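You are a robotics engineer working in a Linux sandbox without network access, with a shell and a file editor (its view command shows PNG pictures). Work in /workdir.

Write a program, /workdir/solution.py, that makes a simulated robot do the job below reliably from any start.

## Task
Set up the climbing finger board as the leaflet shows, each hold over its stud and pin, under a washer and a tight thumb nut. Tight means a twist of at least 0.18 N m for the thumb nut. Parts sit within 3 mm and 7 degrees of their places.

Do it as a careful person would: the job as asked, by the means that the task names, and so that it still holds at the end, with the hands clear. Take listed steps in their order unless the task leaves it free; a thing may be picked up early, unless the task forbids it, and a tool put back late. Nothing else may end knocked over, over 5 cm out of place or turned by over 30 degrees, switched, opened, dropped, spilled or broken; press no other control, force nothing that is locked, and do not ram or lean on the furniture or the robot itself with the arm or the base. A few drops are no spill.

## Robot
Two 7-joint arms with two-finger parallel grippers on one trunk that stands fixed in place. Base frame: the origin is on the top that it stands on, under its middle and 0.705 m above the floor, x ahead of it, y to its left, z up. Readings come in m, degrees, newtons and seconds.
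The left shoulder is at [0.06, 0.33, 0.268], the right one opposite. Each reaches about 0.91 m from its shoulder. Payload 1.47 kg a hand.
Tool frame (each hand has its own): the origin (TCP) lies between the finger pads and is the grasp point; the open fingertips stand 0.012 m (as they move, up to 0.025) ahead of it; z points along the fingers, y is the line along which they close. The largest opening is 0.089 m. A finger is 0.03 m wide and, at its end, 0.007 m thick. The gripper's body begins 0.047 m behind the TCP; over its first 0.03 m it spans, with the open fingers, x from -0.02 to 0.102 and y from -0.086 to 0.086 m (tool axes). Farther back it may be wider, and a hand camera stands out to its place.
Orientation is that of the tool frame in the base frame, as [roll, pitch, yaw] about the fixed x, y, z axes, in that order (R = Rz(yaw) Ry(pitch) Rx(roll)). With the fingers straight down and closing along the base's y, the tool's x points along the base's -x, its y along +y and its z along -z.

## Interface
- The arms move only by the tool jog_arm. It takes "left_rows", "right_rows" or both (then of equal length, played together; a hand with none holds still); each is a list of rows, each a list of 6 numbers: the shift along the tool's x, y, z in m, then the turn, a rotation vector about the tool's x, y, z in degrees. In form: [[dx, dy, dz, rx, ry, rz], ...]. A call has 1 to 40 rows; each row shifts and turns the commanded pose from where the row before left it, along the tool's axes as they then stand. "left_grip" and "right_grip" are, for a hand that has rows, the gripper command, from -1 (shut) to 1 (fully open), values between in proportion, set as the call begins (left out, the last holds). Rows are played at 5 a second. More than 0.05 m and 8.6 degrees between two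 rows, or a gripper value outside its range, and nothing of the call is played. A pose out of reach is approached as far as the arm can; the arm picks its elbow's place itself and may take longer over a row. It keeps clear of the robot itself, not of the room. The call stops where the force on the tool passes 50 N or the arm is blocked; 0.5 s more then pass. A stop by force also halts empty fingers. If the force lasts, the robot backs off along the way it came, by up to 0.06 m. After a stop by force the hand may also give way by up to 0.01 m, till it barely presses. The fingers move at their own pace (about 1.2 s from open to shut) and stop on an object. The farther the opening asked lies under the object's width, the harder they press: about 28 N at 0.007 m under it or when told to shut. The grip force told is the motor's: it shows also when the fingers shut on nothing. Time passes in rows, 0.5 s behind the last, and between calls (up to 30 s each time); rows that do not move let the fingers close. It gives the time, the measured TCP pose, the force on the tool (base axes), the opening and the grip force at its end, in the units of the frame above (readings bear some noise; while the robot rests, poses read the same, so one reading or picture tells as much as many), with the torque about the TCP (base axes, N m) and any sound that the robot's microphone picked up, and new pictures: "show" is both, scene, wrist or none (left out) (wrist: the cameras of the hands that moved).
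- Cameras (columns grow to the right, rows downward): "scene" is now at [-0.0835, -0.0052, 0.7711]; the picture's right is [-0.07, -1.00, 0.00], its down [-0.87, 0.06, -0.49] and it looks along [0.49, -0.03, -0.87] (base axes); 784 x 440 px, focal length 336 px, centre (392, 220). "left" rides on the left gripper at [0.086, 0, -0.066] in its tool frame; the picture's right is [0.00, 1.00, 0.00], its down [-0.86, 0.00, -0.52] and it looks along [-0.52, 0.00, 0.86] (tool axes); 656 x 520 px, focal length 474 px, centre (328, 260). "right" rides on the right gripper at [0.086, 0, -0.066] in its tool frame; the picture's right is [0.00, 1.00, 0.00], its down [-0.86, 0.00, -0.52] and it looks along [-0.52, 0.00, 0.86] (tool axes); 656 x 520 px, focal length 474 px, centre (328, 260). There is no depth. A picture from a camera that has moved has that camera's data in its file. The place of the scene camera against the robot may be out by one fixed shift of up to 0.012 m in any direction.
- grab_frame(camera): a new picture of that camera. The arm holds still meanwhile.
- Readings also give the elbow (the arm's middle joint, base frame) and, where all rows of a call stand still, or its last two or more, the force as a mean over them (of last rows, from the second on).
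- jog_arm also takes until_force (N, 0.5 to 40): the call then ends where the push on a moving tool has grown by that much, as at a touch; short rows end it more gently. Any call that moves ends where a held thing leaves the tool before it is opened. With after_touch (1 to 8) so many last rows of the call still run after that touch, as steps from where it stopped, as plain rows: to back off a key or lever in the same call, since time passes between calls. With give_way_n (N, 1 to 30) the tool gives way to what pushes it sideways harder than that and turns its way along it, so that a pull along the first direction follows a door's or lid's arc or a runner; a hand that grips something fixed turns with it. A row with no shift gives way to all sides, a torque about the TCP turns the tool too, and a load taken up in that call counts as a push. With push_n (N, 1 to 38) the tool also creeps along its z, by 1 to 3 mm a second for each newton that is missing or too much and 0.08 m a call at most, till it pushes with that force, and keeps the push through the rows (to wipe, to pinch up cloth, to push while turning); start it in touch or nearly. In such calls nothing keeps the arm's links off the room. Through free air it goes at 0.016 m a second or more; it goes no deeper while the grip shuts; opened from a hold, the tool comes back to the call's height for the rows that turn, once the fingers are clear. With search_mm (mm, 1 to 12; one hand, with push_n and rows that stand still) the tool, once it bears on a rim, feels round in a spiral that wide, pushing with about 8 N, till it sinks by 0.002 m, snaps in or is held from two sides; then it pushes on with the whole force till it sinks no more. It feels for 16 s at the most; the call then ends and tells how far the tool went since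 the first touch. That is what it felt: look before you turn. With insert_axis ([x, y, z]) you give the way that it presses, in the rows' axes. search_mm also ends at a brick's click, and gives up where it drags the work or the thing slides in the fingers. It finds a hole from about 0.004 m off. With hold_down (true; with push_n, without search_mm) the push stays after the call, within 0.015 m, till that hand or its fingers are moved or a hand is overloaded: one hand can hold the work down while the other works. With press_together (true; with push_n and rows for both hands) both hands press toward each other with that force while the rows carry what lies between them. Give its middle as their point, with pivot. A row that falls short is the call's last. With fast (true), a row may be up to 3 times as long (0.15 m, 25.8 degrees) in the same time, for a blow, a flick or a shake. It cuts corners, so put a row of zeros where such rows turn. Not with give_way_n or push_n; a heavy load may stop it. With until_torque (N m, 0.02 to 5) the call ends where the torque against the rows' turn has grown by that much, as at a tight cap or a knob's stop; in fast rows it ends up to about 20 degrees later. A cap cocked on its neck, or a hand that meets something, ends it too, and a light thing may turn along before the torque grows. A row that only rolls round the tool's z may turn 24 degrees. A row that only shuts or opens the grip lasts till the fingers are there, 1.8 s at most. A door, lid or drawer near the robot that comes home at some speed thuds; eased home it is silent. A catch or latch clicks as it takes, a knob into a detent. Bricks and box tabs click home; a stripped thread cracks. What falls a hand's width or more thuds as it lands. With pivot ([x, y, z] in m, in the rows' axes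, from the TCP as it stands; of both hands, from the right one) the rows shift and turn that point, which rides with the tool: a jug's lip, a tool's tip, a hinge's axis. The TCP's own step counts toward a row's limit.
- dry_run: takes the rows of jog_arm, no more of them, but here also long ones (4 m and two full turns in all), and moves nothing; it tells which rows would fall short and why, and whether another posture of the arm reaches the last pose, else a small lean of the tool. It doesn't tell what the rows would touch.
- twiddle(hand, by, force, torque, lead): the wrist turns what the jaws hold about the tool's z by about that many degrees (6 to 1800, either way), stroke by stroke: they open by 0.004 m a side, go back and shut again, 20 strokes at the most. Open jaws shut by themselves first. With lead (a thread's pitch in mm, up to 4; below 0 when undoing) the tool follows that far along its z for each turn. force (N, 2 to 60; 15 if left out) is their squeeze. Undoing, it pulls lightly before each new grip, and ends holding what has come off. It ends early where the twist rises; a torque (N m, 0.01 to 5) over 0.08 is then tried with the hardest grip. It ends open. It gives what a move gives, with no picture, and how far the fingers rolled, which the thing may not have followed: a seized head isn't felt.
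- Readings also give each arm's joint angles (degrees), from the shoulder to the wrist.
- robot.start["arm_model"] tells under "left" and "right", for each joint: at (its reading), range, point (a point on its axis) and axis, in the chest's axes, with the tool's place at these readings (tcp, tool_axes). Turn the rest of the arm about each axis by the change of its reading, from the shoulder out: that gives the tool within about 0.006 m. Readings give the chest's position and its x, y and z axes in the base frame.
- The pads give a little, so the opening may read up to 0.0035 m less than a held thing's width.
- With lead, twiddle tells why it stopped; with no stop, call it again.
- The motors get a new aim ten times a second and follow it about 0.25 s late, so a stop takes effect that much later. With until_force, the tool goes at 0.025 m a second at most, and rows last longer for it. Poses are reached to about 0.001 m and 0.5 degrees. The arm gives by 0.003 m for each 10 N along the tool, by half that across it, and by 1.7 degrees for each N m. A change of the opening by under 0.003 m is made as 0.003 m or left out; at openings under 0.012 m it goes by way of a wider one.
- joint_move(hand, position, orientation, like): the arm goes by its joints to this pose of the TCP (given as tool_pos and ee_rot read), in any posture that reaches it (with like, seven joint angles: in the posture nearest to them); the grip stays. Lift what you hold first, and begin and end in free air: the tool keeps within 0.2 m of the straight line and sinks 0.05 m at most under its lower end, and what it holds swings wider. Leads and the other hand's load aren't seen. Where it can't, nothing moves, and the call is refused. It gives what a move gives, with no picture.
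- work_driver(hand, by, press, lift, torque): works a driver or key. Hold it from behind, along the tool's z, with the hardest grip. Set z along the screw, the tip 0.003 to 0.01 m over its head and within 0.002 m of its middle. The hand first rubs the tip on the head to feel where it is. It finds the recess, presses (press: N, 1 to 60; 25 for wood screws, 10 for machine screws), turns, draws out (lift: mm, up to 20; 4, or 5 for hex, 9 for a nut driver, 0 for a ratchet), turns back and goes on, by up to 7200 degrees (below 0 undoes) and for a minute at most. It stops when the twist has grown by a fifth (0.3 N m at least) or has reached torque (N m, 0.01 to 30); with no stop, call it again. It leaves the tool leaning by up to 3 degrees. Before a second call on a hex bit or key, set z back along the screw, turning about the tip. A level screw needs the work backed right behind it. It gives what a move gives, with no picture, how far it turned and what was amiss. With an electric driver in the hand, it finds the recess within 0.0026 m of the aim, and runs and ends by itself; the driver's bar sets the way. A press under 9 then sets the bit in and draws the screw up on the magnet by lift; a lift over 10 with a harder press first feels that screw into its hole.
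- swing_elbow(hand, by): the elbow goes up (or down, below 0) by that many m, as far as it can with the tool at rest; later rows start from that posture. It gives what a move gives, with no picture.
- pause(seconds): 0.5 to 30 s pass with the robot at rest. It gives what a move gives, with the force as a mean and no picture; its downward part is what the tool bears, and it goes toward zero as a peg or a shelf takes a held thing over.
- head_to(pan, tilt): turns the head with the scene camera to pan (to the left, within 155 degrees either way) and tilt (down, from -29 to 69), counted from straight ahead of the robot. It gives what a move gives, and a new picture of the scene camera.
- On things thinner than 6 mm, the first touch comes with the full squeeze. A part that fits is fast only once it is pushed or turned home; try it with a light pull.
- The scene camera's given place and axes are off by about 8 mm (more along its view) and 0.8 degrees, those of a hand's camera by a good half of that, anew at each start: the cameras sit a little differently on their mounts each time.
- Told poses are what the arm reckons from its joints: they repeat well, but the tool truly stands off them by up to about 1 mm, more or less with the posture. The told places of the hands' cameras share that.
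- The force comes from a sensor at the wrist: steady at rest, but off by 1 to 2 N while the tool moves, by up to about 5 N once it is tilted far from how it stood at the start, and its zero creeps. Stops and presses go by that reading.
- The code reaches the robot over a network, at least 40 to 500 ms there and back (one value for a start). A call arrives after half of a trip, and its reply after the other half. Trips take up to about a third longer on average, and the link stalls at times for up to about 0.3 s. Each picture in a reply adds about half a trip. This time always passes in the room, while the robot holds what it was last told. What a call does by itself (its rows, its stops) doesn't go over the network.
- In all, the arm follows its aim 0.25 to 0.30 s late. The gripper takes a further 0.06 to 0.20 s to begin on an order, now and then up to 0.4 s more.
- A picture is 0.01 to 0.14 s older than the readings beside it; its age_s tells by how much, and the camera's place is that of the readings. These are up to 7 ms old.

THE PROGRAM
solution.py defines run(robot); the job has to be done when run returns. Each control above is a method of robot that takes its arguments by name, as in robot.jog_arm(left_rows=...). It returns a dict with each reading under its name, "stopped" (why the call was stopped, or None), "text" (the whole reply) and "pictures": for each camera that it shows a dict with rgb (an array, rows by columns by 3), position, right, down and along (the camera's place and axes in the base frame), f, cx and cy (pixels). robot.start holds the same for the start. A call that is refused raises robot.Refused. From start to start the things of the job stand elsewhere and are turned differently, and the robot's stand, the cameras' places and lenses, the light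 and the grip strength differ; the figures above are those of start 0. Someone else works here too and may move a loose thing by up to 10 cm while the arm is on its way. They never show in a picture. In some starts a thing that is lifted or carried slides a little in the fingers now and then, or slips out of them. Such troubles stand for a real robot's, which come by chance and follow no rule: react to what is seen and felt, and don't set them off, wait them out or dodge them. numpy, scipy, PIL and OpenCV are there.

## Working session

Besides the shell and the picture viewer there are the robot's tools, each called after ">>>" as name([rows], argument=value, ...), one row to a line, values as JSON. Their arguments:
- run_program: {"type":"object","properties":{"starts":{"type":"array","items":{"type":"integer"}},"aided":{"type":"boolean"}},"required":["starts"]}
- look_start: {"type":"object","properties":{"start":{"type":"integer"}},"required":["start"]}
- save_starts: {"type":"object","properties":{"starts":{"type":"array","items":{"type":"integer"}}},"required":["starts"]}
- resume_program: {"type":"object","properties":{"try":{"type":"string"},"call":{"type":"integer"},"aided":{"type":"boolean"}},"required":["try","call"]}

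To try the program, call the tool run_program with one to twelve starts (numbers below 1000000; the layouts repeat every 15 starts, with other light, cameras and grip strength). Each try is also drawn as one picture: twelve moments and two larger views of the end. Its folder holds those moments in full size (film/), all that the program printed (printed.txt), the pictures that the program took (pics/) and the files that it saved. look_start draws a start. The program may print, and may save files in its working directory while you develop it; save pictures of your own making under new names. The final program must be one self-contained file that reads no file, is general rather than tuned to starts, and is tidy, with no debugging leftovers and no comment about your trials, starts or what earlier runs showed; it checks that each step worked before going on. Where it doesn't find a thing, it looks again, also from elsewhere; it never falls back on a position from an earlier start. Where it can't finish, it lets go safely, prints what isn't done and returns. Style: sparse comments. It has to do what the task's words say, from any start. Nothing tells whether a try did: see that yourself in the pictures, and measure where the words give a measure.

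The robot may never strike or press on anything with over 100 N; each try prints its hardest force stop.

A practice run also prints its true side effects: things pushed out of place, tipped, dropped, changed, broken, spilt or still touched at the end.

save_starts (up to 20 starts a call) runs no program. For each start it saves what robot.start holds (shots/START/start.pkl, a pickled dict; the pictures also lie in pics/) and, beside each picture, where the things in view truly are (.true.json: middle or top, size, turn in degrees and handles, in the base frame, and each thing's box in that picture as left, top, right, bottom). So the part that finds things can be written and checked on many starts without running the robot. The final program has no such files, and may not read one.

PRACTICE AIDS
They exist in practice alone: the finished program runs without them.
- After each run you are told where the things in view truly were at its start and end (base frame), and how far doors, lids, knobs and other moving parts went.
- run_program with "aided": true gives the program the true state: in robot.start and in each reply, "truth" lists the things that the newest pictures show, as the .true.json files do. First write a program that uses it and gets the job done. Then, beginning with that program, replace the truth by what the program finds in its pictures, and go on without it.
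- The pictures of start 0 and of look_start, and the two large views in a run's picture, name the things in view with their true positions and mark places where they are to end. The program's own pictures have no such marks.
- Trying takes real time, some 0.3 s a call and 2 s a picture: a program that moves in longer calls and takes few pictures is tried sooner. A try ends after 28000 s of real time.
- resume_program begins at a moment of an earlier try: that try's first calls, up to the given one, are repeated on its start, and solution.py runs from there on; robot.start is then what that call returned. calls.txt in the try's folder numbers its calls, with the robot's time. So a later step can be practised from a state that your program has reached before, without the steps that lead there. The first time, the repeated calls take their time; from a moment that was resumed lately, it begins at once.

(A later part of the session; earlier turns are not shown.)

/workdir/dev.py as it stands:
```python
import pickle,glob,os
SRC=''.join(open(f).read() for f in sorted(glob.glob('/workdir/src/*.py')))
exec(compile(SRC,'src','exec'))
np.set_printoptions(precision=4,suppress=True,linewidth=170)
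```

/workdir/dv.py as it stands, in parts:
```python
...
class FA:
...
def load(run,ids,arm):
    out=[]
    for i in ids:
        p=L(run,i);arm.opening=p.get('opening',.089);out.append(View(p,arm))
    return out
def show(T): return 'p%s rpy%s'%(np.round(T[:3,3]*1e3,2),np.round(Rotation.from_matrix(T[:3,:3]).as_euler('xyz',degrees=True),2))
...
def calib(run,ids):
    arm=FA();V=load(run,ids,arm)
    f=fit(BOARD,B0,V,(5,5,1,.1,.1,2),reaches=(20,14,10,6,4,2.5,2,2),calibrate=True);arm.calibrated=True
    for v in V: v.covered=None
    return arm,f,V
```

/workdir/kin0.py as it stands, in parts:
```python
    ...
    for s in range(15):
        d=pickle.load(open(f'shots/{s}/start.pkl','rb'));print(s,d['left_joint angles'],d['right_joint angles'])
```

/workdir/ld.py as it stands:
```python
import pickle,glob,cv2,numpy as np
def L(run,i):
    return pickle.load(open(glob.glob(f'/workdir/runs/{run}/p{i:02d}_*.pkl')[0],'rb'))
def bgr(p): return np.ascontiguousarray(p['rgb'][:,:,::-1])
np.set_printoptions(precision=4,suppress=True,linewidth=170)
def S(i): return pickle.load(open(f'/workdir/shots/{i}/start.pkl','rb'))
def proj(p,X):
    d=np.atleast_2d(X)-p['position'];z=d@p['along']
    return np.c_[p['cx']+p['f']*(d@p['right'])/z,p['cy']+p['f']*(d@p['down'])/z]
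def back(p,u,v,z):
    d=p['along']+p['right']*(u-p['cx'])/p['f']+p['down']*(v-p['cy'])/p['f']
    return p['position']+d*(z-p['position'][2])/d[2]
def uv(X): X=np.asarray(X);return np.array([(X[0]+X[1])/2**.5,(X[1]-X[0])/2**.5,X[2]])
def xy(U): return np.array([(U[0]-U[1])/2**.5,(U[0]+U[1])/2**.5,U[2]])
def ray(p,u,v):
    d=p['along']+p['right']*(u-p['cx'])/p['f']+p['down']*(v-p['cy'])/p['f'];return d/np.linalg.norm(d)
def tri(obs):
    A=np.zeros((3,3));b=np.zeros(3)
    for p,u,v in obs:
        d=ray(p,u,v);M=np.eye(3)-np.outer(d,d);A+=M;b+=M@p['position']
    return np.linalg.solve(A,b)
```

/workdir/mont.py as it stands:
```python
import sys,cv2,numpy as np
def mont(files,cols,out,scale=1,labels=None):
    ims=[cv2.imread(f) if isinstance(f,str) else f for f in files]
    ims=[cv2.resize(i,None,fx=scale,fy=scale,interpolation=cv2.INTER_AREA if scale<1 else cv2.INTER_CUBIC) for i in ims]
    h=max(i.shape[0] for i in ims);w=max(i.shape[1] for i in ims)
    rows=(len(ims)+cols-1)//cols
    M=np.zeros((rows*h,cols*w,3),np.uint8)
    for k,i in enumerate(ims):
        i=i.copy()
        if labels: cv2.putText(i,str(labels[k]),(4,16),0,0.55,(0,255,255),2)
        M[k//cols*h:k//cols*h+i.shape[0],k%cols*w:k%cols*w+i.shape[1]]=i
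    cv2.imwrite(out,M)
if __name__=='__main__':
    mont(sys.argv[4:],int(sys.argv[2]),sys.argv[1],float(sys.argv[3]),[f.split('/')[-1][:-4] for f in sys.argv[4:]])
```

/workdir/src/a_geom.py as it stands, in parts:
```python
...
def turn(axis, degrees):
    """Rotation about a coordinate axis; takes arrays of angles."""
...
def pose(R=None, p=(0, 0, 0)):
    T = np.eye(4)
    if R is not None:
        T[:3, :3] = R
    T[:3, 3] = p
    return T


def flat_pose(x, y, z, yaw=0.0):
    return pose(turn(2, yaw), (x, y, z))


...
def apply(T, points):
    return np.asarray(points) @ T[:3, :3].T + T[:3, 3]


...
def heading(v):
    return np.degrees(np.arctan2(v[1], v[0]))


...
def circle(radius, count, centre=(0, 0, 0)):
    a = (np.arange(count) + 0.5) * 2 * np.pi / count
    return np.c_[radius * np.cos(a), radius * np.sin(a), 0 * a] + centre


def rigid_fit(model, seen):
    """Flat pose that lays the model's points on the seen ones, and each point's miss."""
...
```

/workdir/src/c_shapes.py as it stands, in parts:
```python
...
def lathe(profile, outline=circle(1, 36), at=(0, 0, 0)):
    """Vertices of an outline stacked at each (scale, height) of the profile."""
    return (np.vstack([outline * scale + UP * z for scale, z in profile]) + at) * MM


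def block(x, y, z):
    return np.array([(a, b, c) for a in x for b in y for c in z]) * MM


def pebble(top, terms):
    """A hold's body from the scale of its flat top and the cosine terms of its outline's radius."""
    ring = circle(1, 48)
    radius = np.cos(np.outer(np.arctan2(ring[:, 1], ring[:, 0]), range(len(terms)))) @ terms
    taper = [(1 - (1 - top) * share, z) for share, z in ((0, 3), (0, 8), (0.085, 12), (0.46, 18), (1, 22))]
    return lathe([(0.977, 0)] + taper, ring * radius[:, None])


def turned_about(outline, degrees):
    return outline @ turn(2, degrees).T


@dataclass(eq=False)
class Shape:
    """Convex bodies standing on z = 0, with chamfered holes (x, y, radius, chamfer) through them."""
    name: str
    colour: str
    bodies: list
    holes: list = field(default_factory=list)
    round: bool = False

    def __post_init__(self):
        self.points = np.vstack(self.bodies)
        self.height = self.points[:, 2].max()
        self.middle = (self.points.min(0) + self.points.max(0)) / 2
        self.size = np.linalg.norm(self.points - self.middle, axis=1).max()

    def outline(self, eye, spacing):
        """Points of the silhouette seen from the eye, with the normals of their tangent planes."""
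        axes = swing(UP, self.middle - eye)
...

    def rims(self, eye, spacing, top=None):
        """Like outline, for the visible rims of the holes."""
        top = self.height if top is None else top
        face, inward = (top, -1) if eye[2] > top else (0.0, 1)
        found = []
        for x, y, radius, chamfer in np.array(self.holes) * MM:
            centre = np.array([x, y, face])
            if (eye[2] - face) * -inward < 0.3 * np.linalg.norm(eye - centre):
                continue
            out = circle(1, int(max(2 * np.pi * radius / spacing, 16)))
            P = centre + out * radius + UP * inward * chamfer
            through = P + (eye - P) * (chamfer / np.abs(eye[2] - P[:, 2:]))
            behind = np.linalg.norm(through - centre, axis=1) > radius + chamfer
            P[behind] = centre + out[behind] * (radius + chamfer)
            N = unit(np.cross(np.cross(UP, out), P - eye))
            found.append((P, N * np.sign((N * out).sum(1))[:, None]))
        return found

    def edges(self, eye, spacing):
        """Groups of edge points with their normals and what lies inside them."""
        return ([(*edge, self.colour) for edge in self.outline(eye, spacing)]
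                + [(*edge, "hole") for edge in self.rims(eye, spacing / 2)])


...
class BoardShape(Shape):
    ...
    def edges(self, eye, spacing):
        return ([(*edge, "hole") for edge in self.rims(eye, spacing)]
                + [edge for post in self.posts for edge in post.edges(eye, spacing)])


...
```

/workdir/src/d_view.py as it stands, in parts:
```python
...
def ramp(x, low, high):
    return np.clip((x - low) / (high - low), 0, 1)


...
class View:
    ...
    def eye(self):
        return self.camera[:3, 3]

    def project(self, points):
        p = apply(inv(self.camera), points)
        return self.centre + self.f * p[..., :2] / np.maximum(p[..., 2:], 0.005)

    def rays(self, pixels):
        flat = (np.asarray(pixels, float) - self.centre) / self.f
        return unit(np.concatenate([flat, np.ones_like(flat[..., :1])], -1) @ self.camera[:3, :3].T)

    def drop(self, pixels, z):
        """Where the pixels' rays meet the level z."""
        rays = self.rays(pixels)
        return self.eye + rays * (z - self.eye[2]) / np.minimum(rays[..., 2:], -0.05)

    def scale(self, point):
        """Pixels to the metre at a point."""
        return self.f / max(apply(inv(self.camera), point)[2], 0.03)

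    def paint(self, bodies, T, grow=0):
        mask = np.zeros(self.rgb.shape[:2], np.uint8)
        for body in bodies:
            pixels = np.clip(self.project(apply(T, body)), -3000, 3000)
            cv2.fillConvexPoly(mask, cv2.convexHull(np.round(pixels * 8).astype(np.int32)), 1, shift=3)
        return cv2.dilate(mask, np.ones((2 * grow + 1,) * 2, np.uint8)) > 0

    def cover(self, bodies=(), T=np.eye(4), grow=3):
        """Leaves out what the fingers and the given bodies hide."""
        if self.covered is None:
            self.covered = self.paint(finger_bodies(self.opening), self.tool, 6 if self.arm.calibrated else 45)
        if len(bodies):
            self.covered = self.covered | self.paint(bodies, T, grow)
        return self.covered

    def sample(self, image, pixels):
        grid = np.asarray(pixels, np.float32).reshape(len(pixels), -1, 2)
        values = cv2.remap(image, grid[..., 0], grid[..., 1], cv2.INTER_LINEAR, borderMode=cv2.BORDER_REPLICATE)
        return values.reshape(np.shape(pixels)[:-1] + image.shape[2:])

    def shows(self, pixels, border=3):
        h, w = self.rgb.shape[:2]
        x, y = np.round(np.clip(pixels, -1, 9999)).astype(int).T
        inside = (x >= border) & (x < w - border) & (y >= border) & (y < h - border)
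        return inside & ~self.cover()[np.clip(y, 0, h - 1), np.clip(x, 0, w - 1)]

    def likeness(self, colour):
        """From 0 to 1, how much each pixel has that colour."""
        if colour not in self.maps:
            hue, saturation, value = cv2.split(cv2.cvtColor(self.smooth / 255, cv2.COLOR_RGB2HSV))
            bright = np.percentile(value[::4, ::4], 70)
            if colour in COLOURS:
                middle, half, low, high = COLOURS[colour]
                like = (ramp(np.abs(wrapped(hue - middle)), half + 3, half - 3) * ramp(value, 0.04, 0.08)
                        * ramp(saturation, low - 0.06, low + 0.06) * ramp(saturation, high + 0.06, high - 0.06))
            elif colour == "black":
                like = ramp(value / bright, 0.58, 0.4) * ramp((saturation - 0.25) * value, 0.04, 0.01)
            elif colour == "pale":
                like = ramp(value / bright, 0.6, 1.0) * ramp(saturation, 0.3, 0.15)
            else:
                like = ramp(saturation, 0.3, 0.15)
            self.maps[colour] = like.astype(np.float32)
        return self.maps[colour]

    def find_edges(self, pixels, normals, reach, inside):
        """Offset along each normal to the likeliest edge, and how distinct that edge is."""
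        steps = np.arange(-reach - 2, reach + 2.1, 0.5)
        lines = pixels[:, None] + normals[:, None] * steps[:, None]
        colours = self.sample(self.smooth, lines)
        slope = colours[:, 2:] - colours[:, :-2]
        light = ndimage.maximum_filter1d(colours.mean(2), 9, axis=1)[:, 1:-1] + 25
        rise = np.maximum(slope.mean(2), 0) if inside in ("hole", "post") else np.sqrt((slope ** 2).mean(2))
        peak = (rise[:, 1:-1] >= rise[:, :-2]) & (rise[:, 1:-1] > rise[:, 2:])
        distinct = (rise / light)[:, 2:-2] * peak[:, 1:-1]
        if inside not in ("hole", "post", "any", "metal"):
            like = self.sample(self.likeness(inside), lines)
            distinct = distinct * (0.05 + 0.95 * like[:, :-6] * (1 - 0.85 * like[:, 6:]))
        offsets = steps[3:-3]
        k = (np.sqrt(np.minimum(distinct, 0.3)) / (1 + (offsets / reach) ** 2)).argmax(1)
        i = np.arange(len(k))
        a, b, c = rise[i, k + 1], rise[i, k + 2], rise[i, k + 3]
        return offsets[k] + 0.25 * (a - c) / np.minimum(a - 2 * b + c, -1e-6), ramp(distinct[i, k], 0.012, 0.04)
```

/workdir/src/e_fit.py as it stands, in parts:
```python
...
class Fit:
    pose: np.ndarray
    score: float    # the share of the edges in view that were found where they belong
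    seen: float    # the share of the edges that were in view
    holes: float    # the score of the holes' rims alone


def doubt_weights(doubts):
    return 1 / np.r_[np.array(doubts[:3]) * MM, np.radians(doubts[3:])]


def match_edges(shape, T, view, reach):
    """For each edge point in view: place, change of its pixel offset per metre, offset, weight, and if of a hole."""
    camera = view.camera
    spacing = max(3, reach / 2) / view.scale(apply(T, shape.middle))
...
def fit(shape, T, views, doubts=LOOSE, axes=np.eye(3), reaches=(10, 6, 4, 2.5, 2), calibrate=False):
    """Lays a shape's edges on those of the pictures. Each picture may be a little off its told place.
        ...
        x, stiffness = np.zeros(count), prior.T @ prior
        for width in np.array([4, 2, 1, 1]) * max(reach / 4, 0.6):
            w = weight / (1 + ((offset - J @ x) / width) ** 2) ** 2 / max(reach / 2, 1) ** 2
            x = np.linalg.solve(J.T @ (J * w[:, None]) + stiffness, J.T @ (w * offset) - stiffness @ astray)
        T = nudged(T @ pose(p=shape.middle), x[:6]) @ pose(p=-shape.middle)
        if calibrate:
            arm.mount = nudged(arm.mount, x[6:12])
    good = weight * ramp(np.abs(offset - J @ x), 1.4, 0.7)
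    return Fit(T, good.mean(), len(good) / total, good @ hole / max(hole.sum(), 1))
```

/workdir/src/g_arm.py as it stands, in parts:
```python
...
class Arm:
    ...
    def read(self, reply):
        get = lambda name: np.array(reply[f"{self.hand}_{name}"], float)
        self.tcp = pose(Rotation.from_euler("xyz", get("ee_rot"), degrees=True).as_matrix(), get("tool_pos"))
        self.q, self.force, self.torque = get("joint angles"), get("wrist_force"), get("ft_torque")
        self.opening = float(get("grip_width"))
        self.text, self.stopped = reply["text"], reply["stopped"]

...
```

View /workdir/v/a.png

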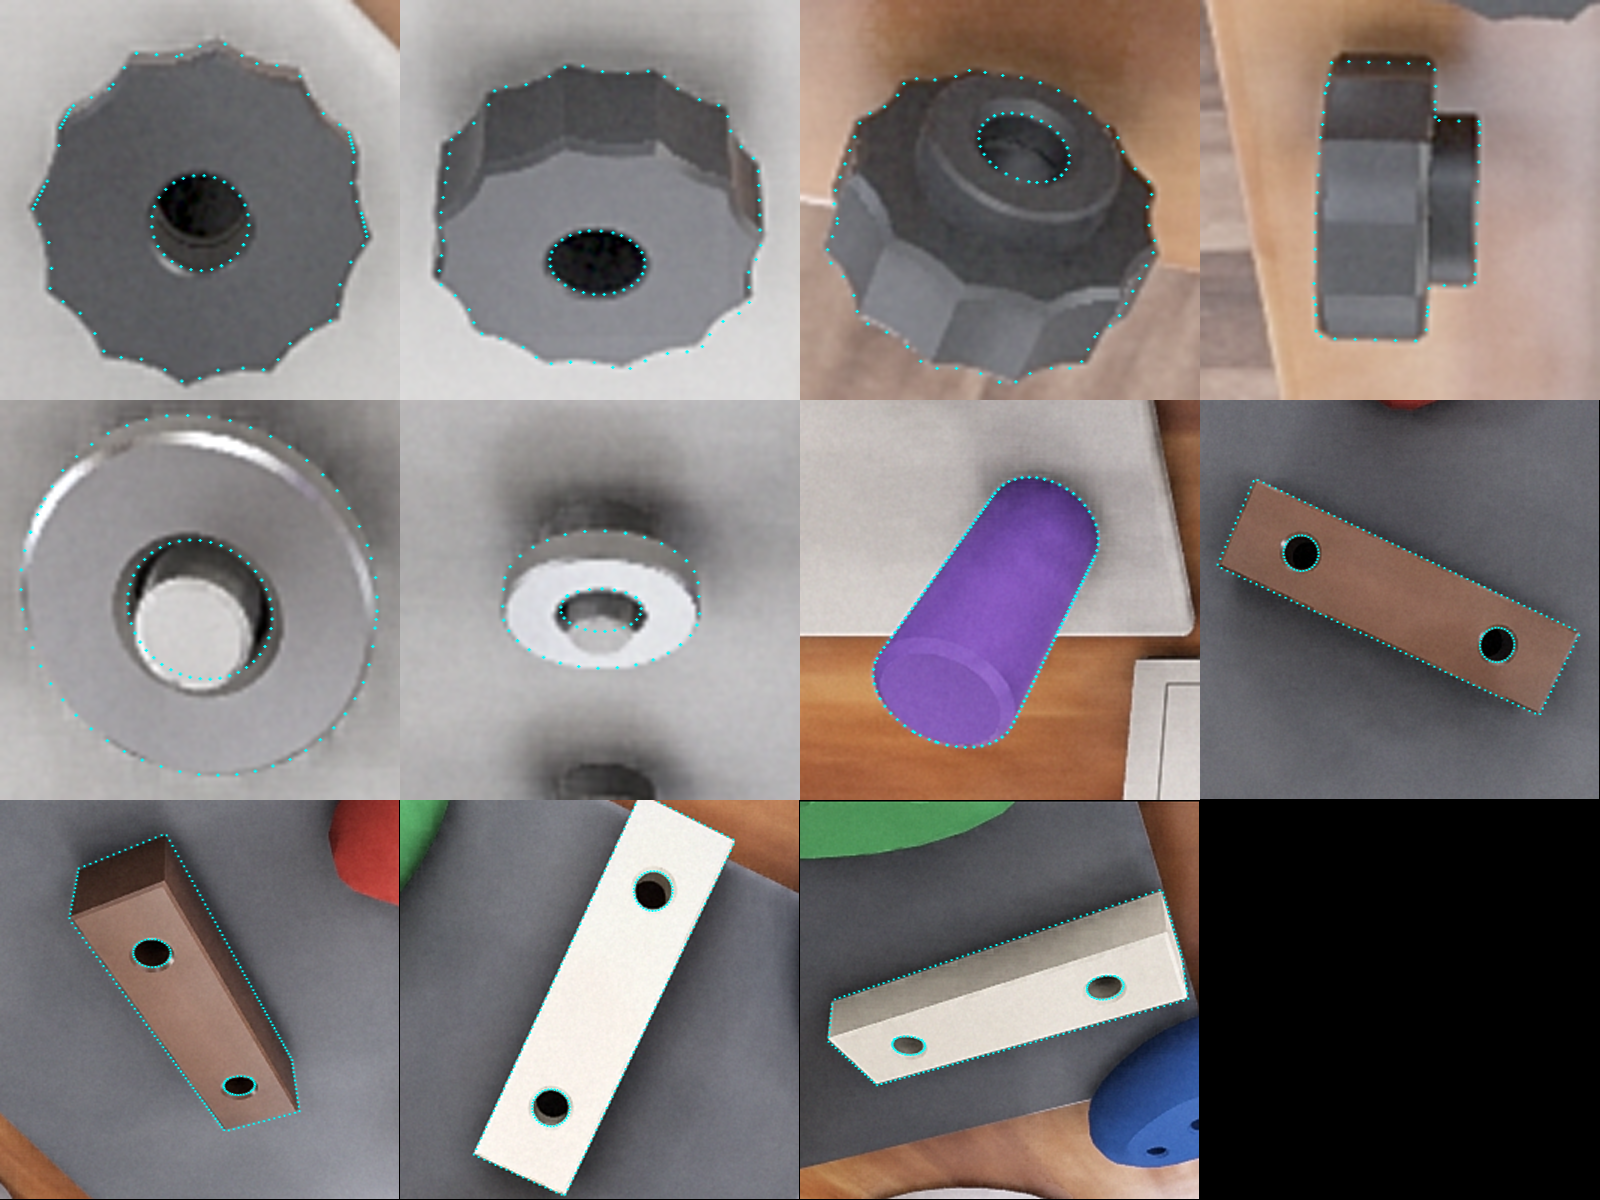

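```bash
cd /workdir && python3 - <<'EOF'
s=open('src/d_view.py').read()
s=s.replace('''    def shows(self''','''    def flattened(self, plane, low, high, step=MM):
        """The picture laid on the x-y plane of a frame between two corners, and which pixels of it were seen."""
        x, y = np.meshgrid(np.arange(low[0], high[0], step), np.arange(low[1], high[1], step))
        pixels = self.project(apply(plane, np.stack([x, y, 0 * x], -1)))
        return self.sample(self.smooth, pixels), self.shows(pixels)

    def shows(self''')
s=s.replace("x, y = np.round(np.clip(pixels, -1, 9999)).astype(int).T","x, y = np.moveaxis(np.round(np.clip(pixels, -1, 9999)).astype(int), -1, 0)")
open('src/d_view.py','w').write(s)
EOF
cat >> dv.py <<'EOF'
def grid(im,low,step,every=20):
    im=np.ascontiguousarray(np.nan_to_num(im)[::-1,:,::-1].astype(np.uint8));h,w=im.shape[:2]
    for g in range(-600,700,every):
        x=int(round((g*MM-low[0])/step));y=h-1-int(round((g*MM-low[1])/step))
        cv2.line(im,(x,0),(x,8),(0,0,255));cv2.putText(im,str(g),(x,18),0,.33,(255,0,0));cv2.line(im,(0,y),(8,y),(0,0,255));cv2.putText(im,str(g),(9,y),0,.33,(255,0,0))
    return im
def mosaic(V,plane,low,high,step):
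    st=[]
    for v in V:
        im,ok=v.flattened(plane,low,high,step);im[~ok]=np.nan;st.append(im)
    import warnings;warnings.simplefilter('ignore')
    return grid(np.nanmedian(st,0),low,step)
EOF
cat > t.py <<'EOF'
from dv import *
arm,f,V=calib('009_start4',range(30,40));armR,fR,V=calib('009_start4',range(10))
a=mosaic(load('004_start4',[4],arm),f.pose@flat_pose(0,0,.009),(.17,-.22),(.47,.16),.0005)
b=mosaic(load('004_start4',[3],armR),fR.pose@flat_pose(0,0,.009),(-.46,-.22),(-.16,.16),.0005)
mont([b,a],2,'v/a.png')
VL=load('009_start4',[14,15],armR)
from ld import tri
def tr(obs):
    A=np.zeros((3,3));b=np.zeros(3)
    for v,p in obs:
        d=v.rays(p);M=np.eye(3)-np.outer(d,d);A+=M;b+=M@v.eye
    return np.linalg.solve(A,b)
al=np.degrees(np.arctan2(.265,.148))
P=fR.pose@flat_pose(0,.153,0)@pose(turn(0,al))
mont([mosaic([VL[0]],P,(.04,-.02),(.24,.14),1/3000),mosaic([VL[1]],P,(-.24,-.02),(.24,.33),1/1400)],2,'v/b.png')
EOF
python3 t.py
```

```text
(no output)
```

View /workdir/v/a.png

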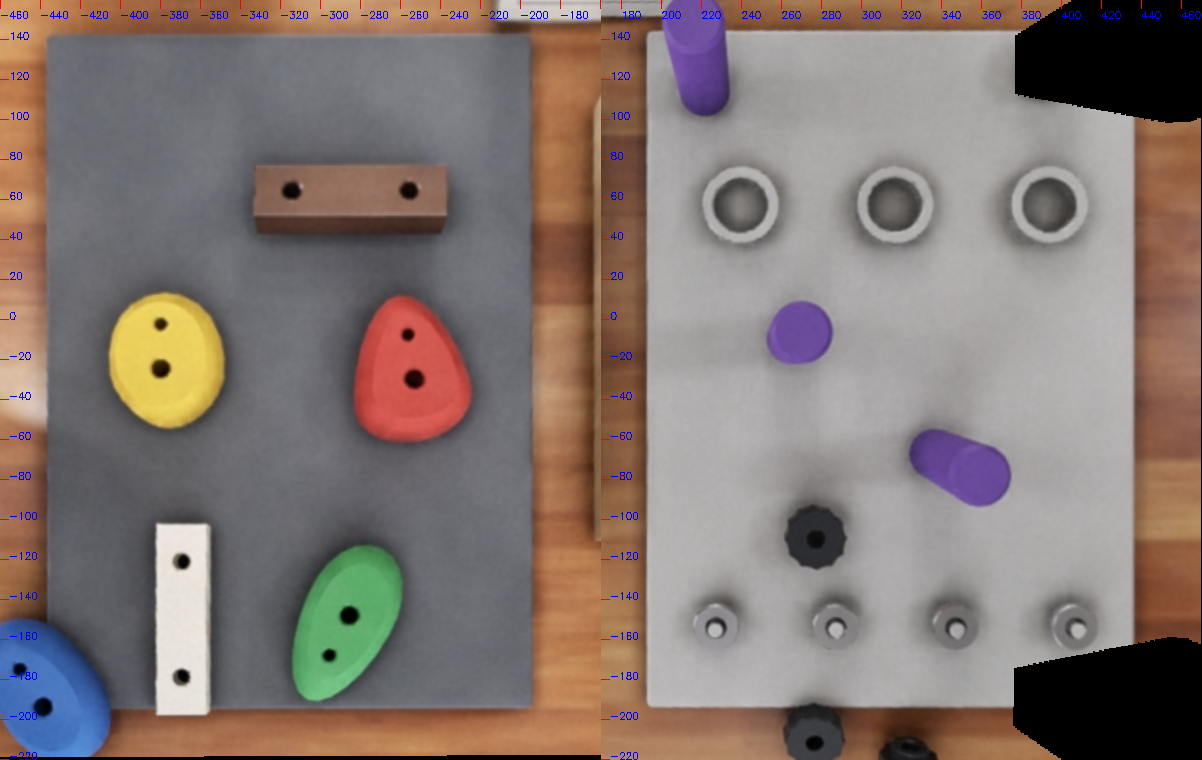

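View /workdir/v/b.png

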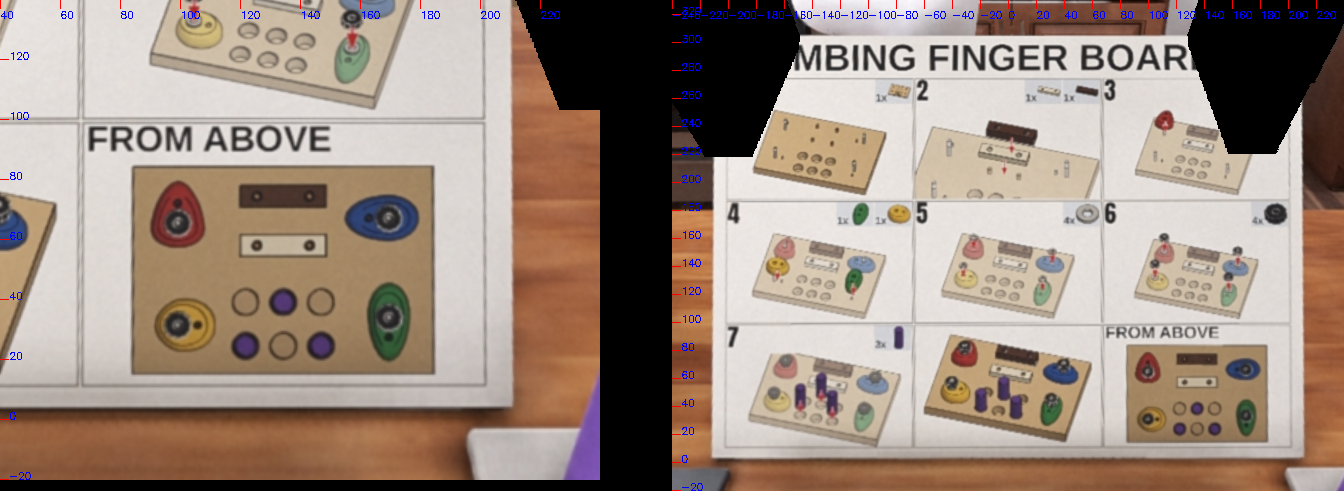

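```bash
cd /workdir && python3 - <<'EOF'
from ld import *
for i in range(15):
    s=S(i);print(i,s['left_tool_pos'],s['left_ee_rot'],np.round(s['left_joint angles'])[:4],s['right_tool_pos'],s['right_ee_rot'])
s=open('src/c_shapes.py').read()
s=s.replace('''    holes: list = field(default_factory=list)
    round: bool = False
''','''    holes: list = field(default_factory=list)
    posts: list = field(default_factory=list)
    round: bool = False
''')
s=s.replace('''"""Convex bodies standing on z = 0, with chamfered holes (x, y, radius, chamfer) through them."""''','''"""Convex bodies with chamfered holes (x, y, radius, chamfer) through them, and smaller shapes fixed on them."""''')
s=s.replace('''    def rims(self, eye, spacing, top=None):
        """Like outline, for the visible rims of the holes."""
        top = self.height if top is None else top
        face, inward = (top, -1) if eye[2] > top else (0.0, 1)''','''    def rims(self, eye, spacing):
        """Like outline, for the visible rims of the holes."""
        face, inward = (self.height, -1) if eye[2] > self.height else (0.0, 1)''')
a=s.index("        return ([(*edge, self.colour)")
s=s[:a]+'''        outline = self.outline(eye, spacing) if self.colour else []
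        return ([(*edge, self.colour) for edge in outline] + [(*edge, "hole") for edge in self.rims(eye, spacing / 2)]
                + [edge for post in self.posts for edge in post.edges(eye, spacing)])


def post(profile, x, y, colour="post", holes=()):
    return Shape("post", colour, [lathe(profile, circle(1, 20), (x, y, 0))], list(holes))


BOARD_TOP, PIN_TOP, DOWEL_TOP, STUD_TOP = 26 * MM, 35.3 * MM, 38 * MM, 66 * MM
PEG_HOLES = [(x, y) for y in (-34, -80) for x in (-40, 0, 40)]
STUDS = [(-112, 50, 90), (112, 55, 180), (-112, -58, 0), (112, -50, -90)]    # with the heading of the pin
DOWEL_ROWS = (78, 26)
PIN_OFFSET, DOWEL_OFFSET = 21, 28
BOARD = Shape("board", None, [block((-160, 160), (-110, 110), (0, 26))], [(x, y, 13, 1.5) for x, y in PEG_HOLES],
              [post([(4, 26), (4, 65), (3, 66)], x, y) for x, y, _ in STUDS]
              + [post([(2.5, 26), (2.5, 33.7), (1, 35.3)], *(x, y) + PIN_OFFSET * turn(2, a)[:2, 0])
                 for x, y, a in STUDS]
              + [post([(4, 26), (4, 37), (3, 38)], x, y) for y in DOWEL_ROWS for x in (-DOWEL_OFFSET, DOWEL_OFFSET)])

MAT = Shape("mat", "any", [block((-121, 121), (-168.5, 168.5), (0, 8.5))])
TRAY = Shape("tray", "any", MAT.bodies, posts=(
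    [post([(18, 9), (18, 17)], x, 82, None, [(x, 82, 13, 0)]) for x in (-75, 0, 75)]
    + [post([(radius, 9), (radius, top)], x, -123, None)
       for x in (-87.5, -29.2, 29.2, 87.5) for radius, top in ((7.5, 16), (3.5, 24))]))
LEAFLET = Shape("leaflet", "any", [np.array([(x, y, z) for x in (-210, 210) for y, z in ((1.7, 3), (148, 265))]) * MM])

HOLD_FORMS = {
    "red": (0.72, (30.68, 4.9, 2.93, 3.4, 0.91, 0.42, 0.51)),
    "blue": (0.7, (30.02, 4.3, 7.19, 1.92, 1.5, 0.57, 0.38)),
    "yellow": (0.78, (29.15, 7.66, 2.65, 0.44, 0.3, -0.16, -0.12)),
    "green": (0.71, (29.19, 1.77, 8.95, 1.88, 2.21, 1.2, 0.76)),
}
HOLDS = {colour: Shape(f"{colour} hold", colour, [pebble(*form)], [(0, 0, 4.5, 1), (PIN_OFFSET, 0, 3, 1)])
         for colour, form in HOLD_FORMS.items()}
RUNGS = {colour: Shape(f"{colour} rung", colour, [block((-46, 46), (-12, 12), (0, height))],
                       [(-DOWEL_OFFSET, 0, 4.5, 1), (DOWEL_OFFSET, 0, 4.5, 1)])
         for colour, height in (("dark", 20), ("pale", 14))}
WASHER = Shape("washer", "any", [lathe([(10.6, 0), (11, 0.4), (11, 3.6), (10.6, 4)])], [(0, 0, 5.2, 0)], round=True)
NUT = Shape("thumb nut", "black",
            [lathe([(14.2, 4.5), (14.7, 5), (14.7, 15.5), (14.4, 16)], circle(1, 6) @ turn(2, a)) for a in (0, 30)]
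            + [lathe([(8, 0), (8.5, 0.5), (8.5, 5)])], [(0, 0, 4.5, 0)], round=True)
PEG = Shape("peg", "purple", [lathe([(11, 0), (12.5, 1.5), (12.5, 68.5), (11, 70)])], round=True)


'''
a=s.index('def turned_about');b=s.index('@dataclass')
s=s[:a]+s[b:]
open('src/c_shapes.py','w').write(s)
s=open('src/d_view.py').read()
s=s.replace('''            elif colour == "pale":
                like = ramp(value / bright, 0.6, 1.0) * ramp(saturation, 0.3, 0.15)
            else:
                like = ramp(saturation, 0.3, 0.15)
''','''            else:
                like = ramp(value / bright, 0.6, 1.0) * ramp(saturation, 0.3, 0.15)
''').replace('("hole", "post", "any", "metal")','("hole", "post", "any")')
open('src/d_view.py','w').write(s)
EOF
cat > src/e_find.py <<'EOF'
# ---------------------------------------------------------------- finding things

LEVELS = np.array([0, 9, 26]) * MM    # table, tray or mat, board
FLAT = (20, 20, 1, 0.2, 0.2, 20)
WIDE_REACHES = (16, 12, 8, 5, 3, 2)


def from_above(view, z):
    """The picture laid on the level z at one pixel to the mm, which pixels were seen, and its corner."""
    h, w = view.rgb.shape[:2]
    corners = np.clip(view.drop([(0, 0), (w, 0), (0, h), (w, h)], z), view.eye - 0.4, view.eye + 0.4)
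    low, high = corners.min(0), corners.max(0) + 0.02
    image, seen = view.flattened(flat_pose(0, 0, z), low, high)
    return image, seen, np.r_[low[:2], z]


def peaks(response, seen, radius, least, corner):
    clear = cv2.erode(seen.astype(np.uint8), np.ones((2 * radius + 1,) * 2, np.uint8)) > 0
    y, x = np.nonzero((response == ndimage.maximum_filter(response, 2 * radius + 1)) & (response > least) & clear)
    order = np.argsort(-response[y, x])
    return (corner + np.c_[x, y, 0 * x] * MM)[order]


def kernel_grid(radius):
    x, y = np.meshgrid(*[np.arange(-radius, radius + 1)] * 2)
    return np.hypot(x, y), np.arctan2(y, x)


def dark_discs(view, z, radius):
    """Middles of the discs on the level z that are darker than all sides around them."""
    image, seen, corner = from_above(view, z)
    light = np.log(image.mean(2) + 15)
    r, angle = kernel_grid(int(1.25 * radius + 4))
    mean = lambda mask: cv2.filter2D(light, -1, mask / mask.sum())
    ring = (r > radius + 1) & (r < 1.25 * radius + 4)
    around = np.min([mean(ring & (np.cos(angle - a) > 0.6)) for a in np.arange(6) * np.pi / 3], 0)
    return peaks(around - mean(r < radius), seen, radius, 0.15, corner)


def washer_rings(view, z):
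    """Middles of the places on the level z with round edges of a washer's two sizes."""
    image, seen, corner = from_above(view, z)
    light = np.log(image.mean(2) + 15)
    gx, gy = (cv2.Sobel(light, -1, *order) / 8 for order in ((1, 0), (0, 1)))
    size = gx ** 2 + gy ** 2 + 0.015 ** 2
    r, angle = kernel_grid(14)
    roundness = []
    for radius in (11, 5):
        ring = np.exp(-((r - radius) / 1.2) ** 2)
        roundness.append((cv2.filter2D((gx ** 2 - gy ** 2) / size, -1, ring * np.cos(2 * angle))
                          + cv2.filter2D(2 * gx * gy / size, -1, ring * np.sin(2 * angle))) / ring.sum())
    return peaks(np.minimum(*roundness) + 0.3 * np.maximum(*roundness), seen, 8, 0.45, corner)


def pairs(points, apart, tolerance):
    """Middle and heading of each two points that lie so far apart."""
    return [((a + b) / 2, heading(b - a)) for i, a in enumerate(points) for b in points[:i]
            if abs(np.linalg.norm(b - a) - apart) < tolerance]


def best_fit(shape, guesses, views, **options):
    fits = [fit(shape, T, views, **options) for T in guesses]
    return max(fits, key=lambda f: f.merit, default=None)


def find_board(view):
    spots = dark_discs(view, BOARD_TOP, 13)[:30]
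    holes = np.array(PEG_HOLES) * MM
    guesses = []
    for middle, yaw in pairs(spots, 80 * MM, 6 * MM):
        for way in (yaw, yaw + 180):
            T = flat_pose(*middle[:2], 0, way) @ flat_pose(*-holes[1], 0)
            miss, k = cKDTree(spots[:, :2]).query(apply(T, np.c_[holes, np.zeros(6)])[:, :2])
            if (miss < 7 * MM).sum() >= 5:
                guesses.append(rigid_fit(holes[miss < 7 * MM], spots[k[miss < 7 * MM]])[0])
    found = best_fit(BOARD, guesses, [view], doubts=(10, 10, 8, 1, 1, 3), reaches=(8, 5, 3, 2))
    return found.pose if found and found.holes > 0.6 and found.score > 0.5 else None


def find_panels(shape, views, count=4):
    """The likeliest places, best first, of a large shape whose level edges show as straight lines."""
    corners = shape.points[shape.points[:, 2] == (shape.height if shape is not LEAFLET else shape.points[:, 2].min())]
    sides = [(a, b) for a in corners for b in corners if np.count_nonzero(a != b) == 1]
    face = shape.points[shape.points[:, 2] > 0][[0, 1, 3, 2, 0]]
    border = np.vstack([np.linspace(a, b, 14)[1:-1] for a, b in zip(face, face[1:])])
    guesses, nearness = [], []
    for view in views:
        canvas = np.ones(view.rgb.shape[:2], np.uint8)
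        for channel in (0, 2):
            lines = cv2.createLineSegmentDetector().detect(np.ascontiguousarray(view.rgb[:, :, channel]))[0]
            for ends in [] if lines is None else lines.reshape(-1, 2, 2):
                p, q = view.drop(ends, corners[0, 2])
                if np.linalg.norm(ends[1] - ends[0]) > 25:
                    cv2.line(canvas, *map(tuple, np.round(ends).astype(int)), 0)
                if 0.04 < np.linalg.norm(q - p) < 0.45:
                    for start, end in ((p, q), (q, p)):
                        guesses += [flat_pose(*start[:2], 0, heading(end - start) - heading(b - a))
                                    @ flat_pose(*-a[:2], 0) for a, b in sides]
        nearness.append(ramp(cv2.distanceTransform(canvas, cv2.DIST_L2, 3), 8, 2).astype(np.float32))
    if not guesses:
        return []
    guesses = np.array(guesses)
    points = np.einsum("nij,kj->nki", guesses[:, :3, :3], border) + guesses[:, None, :3, 3]
    hits, tries = 0, 8
    for view, near in zip(views, nearness):
        pixels = view.project(points)
        shown = view.shows(pixels)
        hits = hits + (view.sample(near, pixels) * shown).reshape(-1, 4, 12).sum(2)
        tries = tries + shown.reshape(-1, 4, 12).sum(2)
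    merit, middles, fits = np.sqrt(hits / tries).sum(1), points.mean(1), []
    for _ in range(count):
        k = merit.argmax()
        fits.append(fit(shape, guesses[k], views, (10, 10, 1, 0.2, 0.2, 3), reaches=(10, 6, 3, 2)))
        merit[np.linalg.norm(middles - middles[k], axis=1) < 0.015] = 0
    return sorted(fits, key=lambda f: -f.score)


def resting_turns(shape):
    """Ways in which a part may lie."""
    yaws = np.arange(0, 360, 15 if shape.size > 0.03 else 30)
    if shape is PEG:
        return [np.eye(3)] + [turn(2, yaw) @ turn(1, tilt) for tilt in (25, 50, 70, 90) for yaw in yaws]
    if shape is NUT:
        return ([turn(1, tilt) @ turn(2, spin) for tilt in (0, 180) for spin in (0, 15)]
                + [turn(2, yaw) @ turn(1, tilt) for tilt in (20, 45, 90, 150) for yaw in yaws])
    rolls = (0, 90) if shape in RUNGS.values() else (0, 180)
    return [turn(2, yaw) @ turn(0, roll) for roll in rolls for yaw in yaws]


def colour_guesses(shape, view, pixel, views, count):
    """Poses at the pixel that put most of the part on its colour in all views, each unlike the others."""
    turns = np.array(resting_turns(shape))
    hull = shape.points[ConvexHull(shape.points).vertices] - shape.middle
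    probes = hull[(hull / np.ptp(hull, axis=0) @ np.vstack([circle(1, 10) + UP * z for z in (-1, 1)]).T).argmax(0)]
    probes = np.einsum("nij,kj->nki", turns, np.vstack([0.92 * probes, 0.6 * probes[::2]]))
    heights = LEVELS[:, None] - (hull @ turns[:, 2].T).min(0)
    aside = np.vstack([np.zeros(3), circle(0.15 * shape.size, 6)])
    middles = view.drop(pixel, heights[..., None])[None] + aside[:, None, None]
    hits, tries = 0, 3
    for other in views:
        pixels = other.project(middles[..., None, :] + probes).reshape(-1, probes.shape[1], 2)
        shown = other.shows(pixels)
        hits = hits + (other.sample(other.likeness(shape.colour), pixels) * shown).sum(1)
        tries = tries + shown.sum(1)
    merit = (hits / tries).reshape(-1, len(turns))
    middles, best, guesses = middles.reshape(-1, len(turns), 3), merit.max(0), []
    while len(guesses) < count and best.max() > max(0.45, merit.max() - 0.15):
        k = best.argmax()
        guesses.append(pose(turns[k], middles[merit[:, k].argmax(), k] - turns[k] @ shape.middle))
        alike = turns[:, :, 2] @ turns[k, :, 2] if shape.round else ((turns * turns[k]).sum((1, 2)) - 1) / 2
        best[(np.abs(alike) if shape is PEG else alike) > 0.8] = 0
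    return guesses


def guesses_in(shape, view, views, known):
    """For each spot of the view that may be such a part and is not yet explained, the poses worth fitting."""
    def unexplained(point):
        pixel = view.project(point)
        return all(np.linalg.norm(view.project(apply(f.pose, shape.middle)) - pixel) > 0.012 * view.scale(point)
                   for f in known)

    if shape is WASHER:
        for point in filter(unexplained, washer_rings(view, 20 * MM)[:12]):
            yield [flat_pose(*view.drop(view.project(point), z + shape.height)[:2], z)
                   for z in np.r_[LEVELS, 16 * MM, 48 * MM]]
        return
    if shape in RUNGS.values():
        spots = dark_discs(view, 30 * MM, 4)[:40]
        for middle, yaw in pairs(spots, 2 * DOWEL_OFFSET * MM, 5 * MM):
            if unexplained(middle) and view.sample(view.likeness(shape.colour), view.project([middle]))[0] > 0.3:
                yield [flat_pose(*view.drop(view.project(middle), z + shape.height)[:2], z, yaw) for z in LEVELS]
    mask = (view.likeness(shape.colour) > 0.5) & ~view.cover()
    for _ in range(2 if shape.round else 1):
        for f in known:
            mask &= ~view.paint(shape.bodies, f.pose, 4)
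        blobs = cv2.morphologyEx(mask.astype(np.uint8), cv2.MORPH_OPEN, np.ones((5, 5), np.uint8))
        _, _, stats, pixels = cv2.connectedComponentsWithStats(blobs)
        before = len(known)
        for area, pixel in zip(stats[1:, cv2.CC_STAT_AREA], pixels[1:]):
            point = view.drop(pixel, 0.025)
            share = area / view.scale(point) ** 2 / (np.ptp(shape.points[:, :2], axis=0).prod())
            if 0.35 < share < (9 if shape is PEG else 2.5) and unexplained(point):
                yield colour_guesses(shape, view, pixel, views, 2 if shape is PEG else 5)
        if len(known) == before:
            break


def find_parts(shape, views, most):
    """Fits of the parts of one kind that at least two of the views show."""
    known = []
    for view in views:
        for guesses in guesses_in(shape, view, views, known):
            if not guesses:
                continue
            middle = apply(guesses[0], shape.middle)
            showing = [v for v in views if v.shows(v.project(middle))]
            if len(showing) < 2:
                continue
            found = best_fit(shape, guesses, showing, doubts=(10, 10, 6, 15, 15, 20), reaches=(12, 8, 5, 3, 2))
            found = fit(shape, found.pose, showing, reaches=(4, 2.5, 2))
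            middle = apply(found.pose, shape.middle)
            twins = [f for f in known if np.linalg.norm(apply(f.pose, shape.middle) - middle) < 0.015]
            if found.convincing and -3 * MM < apply(found.pose, shape.points)[:, 2].min() < 0.07:
                if all(found.merit > f.merit for f in twins):
                    known[:] = [f for f in known if f not in twins] + [found]
    return sorted(known, key=lambda f: -f.merit)[:most]


EOF
mv src/e_fit.py src/e0_fit.py; mv src/e_find.py src/e1_find.py
python3 - <<'EOF'
s=open('/workdir/src/e0_fit.py').read()
s=s.replace('''@dataclass
class Fit:''','''@dataclass(eq=False)
class Fit:''').replace('''    holes: float    # the score of the holes' rims alone
''','''    holes: float    # the score of the holes' rims alone

    @property
    def merit(self):
        return self.score + 0.5 * self.holes

    @property
    def convincing(self):
        return self.score > 0.55
''').replace("good @ hole / max(hole.sum(), 1))","(good @ hole + 4 * good.mean()) / (hole.sum() + 4))")
open('/workdir/src/e0_fit.py','w').write(s)
EOF
cat > t.py <<'EOF'
from dv import *
for s in range(1,13):
    t=time.time();arm=FA();V=load(f'004_start{s}',range(5),arm);o=[]
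    for v in V:
        T=find_board(v)
        if T is not None: o.append(np.round(T[:3,3]*1e3).astype(int).tolist()+[round(heading(T[:,0]))])
    m=[(np.round(f.pose[:2,3]*1e3).astype(int).tolist(),round(heading(f.pose[:,0])),round(f.score,2)) for k in (3,4) for f in find_panels(MAT,[V[k]])[:2]]
    print(s,o,[(a,b,float(c)) for a,b,c in m],len(washer_rings(V[4],.02)),round(time.time()-t,1))
EOF
python3 t.py
```

```text
0 [0.382, 0.2597, 0.3545] [-180.0, -0.2, -179.9] [ 78. -45. -42. 121.] [0.5498, -0.3301, 0.2164] [-180.0, 0.1, -180.0]
1 [0.3819, 0.2616, 0.3284] [180.0, 0.0, -180.0] [ 75. -46. -42. 126.] [0.5497, -0.3301, 0.216] [-180.0, 0.1, 180.0]
2 [0.395, 0.241, 0.269] [180.0, 0.0, -180.0] [ 87. -50. -52. 132.] [0.5496, -0.3304, 0.2693] [180.0, 0.1, 179.9]
3 [0.3806, 0.2631, 0.321] [-180.0, -0.1, -179.9] [ 42. -33. -23. 129.] [0.6649, -0.3298, 0.2159] [180.0, 0.0, -180.0]
4 [0.4136, 0.208, 0.2456] [180.0, -0.1, -179.9] [ 89. -40. -57. 131.] [0.5492, -0.3308, 0.2451] [-180.0, 0.0, 179.9]
5 [0.2964, 0.6536, 0.3513] [-180.0, 0.0, 180.0] [  7. -25. -48. 112.] [0.6651, -0.3298, 0.1794] [180.0, 0.0, -180.0]
6 [0.4044, 0.225, 0.321] [179.9, 0.1, -180.0] [ 41. -25. -19. 124.] [0.6656, -0.3301, 0.2164] [179.9, 0.1, 179.9]
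7 [0.3862, 0.2552, 0.3216] [180.0, 0.0, -180.0] [ 41. -31. -21. 128.] [0.5497, -0.3301, 0.2158] [-180.0, 0.0, -180.0]
8 [0.3506, 0.1747, 0.327] [-180.0, 0.0, 180.0] [ 53. -31. -19. 128.] [0.5497, -0.3301, 0.2162] [180.0, 0.1, 179.9]
9 [0.2887, 0.6589, 0.2765] [180.0, 0.0, -180.0] [  9. -28. -54. 123.] [0.5496, -0.3298, 0.2769] [-180.0, 0.0, -180.0]
10 [0.4731, 0.3202, 0.2661] [180.0, 0.0, -179.9] [ 87. -44. -65. 121.] [0.5499, -0.3302, 0.2665] [-179.9, 0.1, -179.9]
11 [0.4256, 0.3224, 0.2678] [-180.0, -0.1, 180.0] [ 66. -39. -52. 130.] [0.4344, -0.3304, 0.2677] [180.0, 0.0, 179.9]
12 [0.4324, 0.687, 0.2533] [179.9, -0.1, -179.9] [  74.  -20. -108.  102.] [0.5497, -0.3305, 0.2533] [-180.0, 0.0, 179.9]
13 [0.3697, 0.2782, 0.3551] [180.0, 0.0, 179.9] [ 58. -40. -32. 124.] [0.5492, -0.3296, 0.2162] [-179.9, 0.0, 180.0]
14 [0.3915, 0.2466, 0.3238] [180.0, 0.0, 180.0] [ 79. -44. -45. 125.] [0.5497, -0.3301, 0.2162] [-180.0, 0.1, 180.0]
1 [] [([219, -144], -135, 0.81), ([221, -211], 135, 0.47), ([658, 303], 45, 0.96), ([685, 276], -135, 0.76)] 8 1.6
2 [] [([211, -147], -135, 0.9), ([211, -214], 135, 0.56), ([657, 300], 45, 0.91), ([684, 273], -135, 0.73)] 6 1.3
3 [[414, 92, 8, 45]] [([214, -151], 45, 0.61), ([277, -155], 135, 0.55), ([656, 296], 45, 0.91), ([699, 253], 45, 0.59)] 6 1.7
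4 [] [([209, -148], -135, 0.81), ([211, -215], 135, 0.55), ([660, 303], 45, 0.94), ([687, 276], -135, 0.76)] 8 1.5
5 [[406, 93, -3, 45]] [([201, -148], -135, 0.86), ([247, -194], 45, 0.72), ([661, 302], -135, 0.94), ([686, 277], -135, 0.65)] 11 1.7
6 [[416, 93, 3, 45]] [([213, -149], 45, 0.86), ([173, -117], 135, 0.5), ([657, 298], -135, 0.93), ([724, 299], -45, 0.6)] 8 1.2
7 [] [([213, -146], 45, 0.91), ([195, -127], 45, 0.61), ([661, 295], 44, 0.97), ([688, 268], -136, 0.77)] 7 1.3
8 [] [([211, -137], 45, 0.53), ([220, -213], 135, 0.51), ([656, 299], -135, 0.95), ([683, 273], -135, 0.74)] 6 1.5
9 [] [([211, -146], 45, 0.93), ([194, -129], -135, 0.61), ([660, 297], -135, 0.96), ([596, 302], -45, 0.61)] 7 1.4
10 [] [([211, -152], -135, 0.89), ([193, -135], -135, 0.58), ([669, 292], 46, 0.94), ([642, 264], -135, 0.57)] 8 1.6
11 [[415, 96, -1, 44]] [([210, -144], -136, 0.87), ([165, -119], 134, 0.46), ([649, 299], 45, 0.92), ([717, 296], 135, 0.62)] 7 1.7
12 [] [([209, -148], -135, 0.82), ([231, -126], 45, 0.53), ([654, 299], 45, 0.93), ([628, 273], -135, 0.65)] 7 1.6
```

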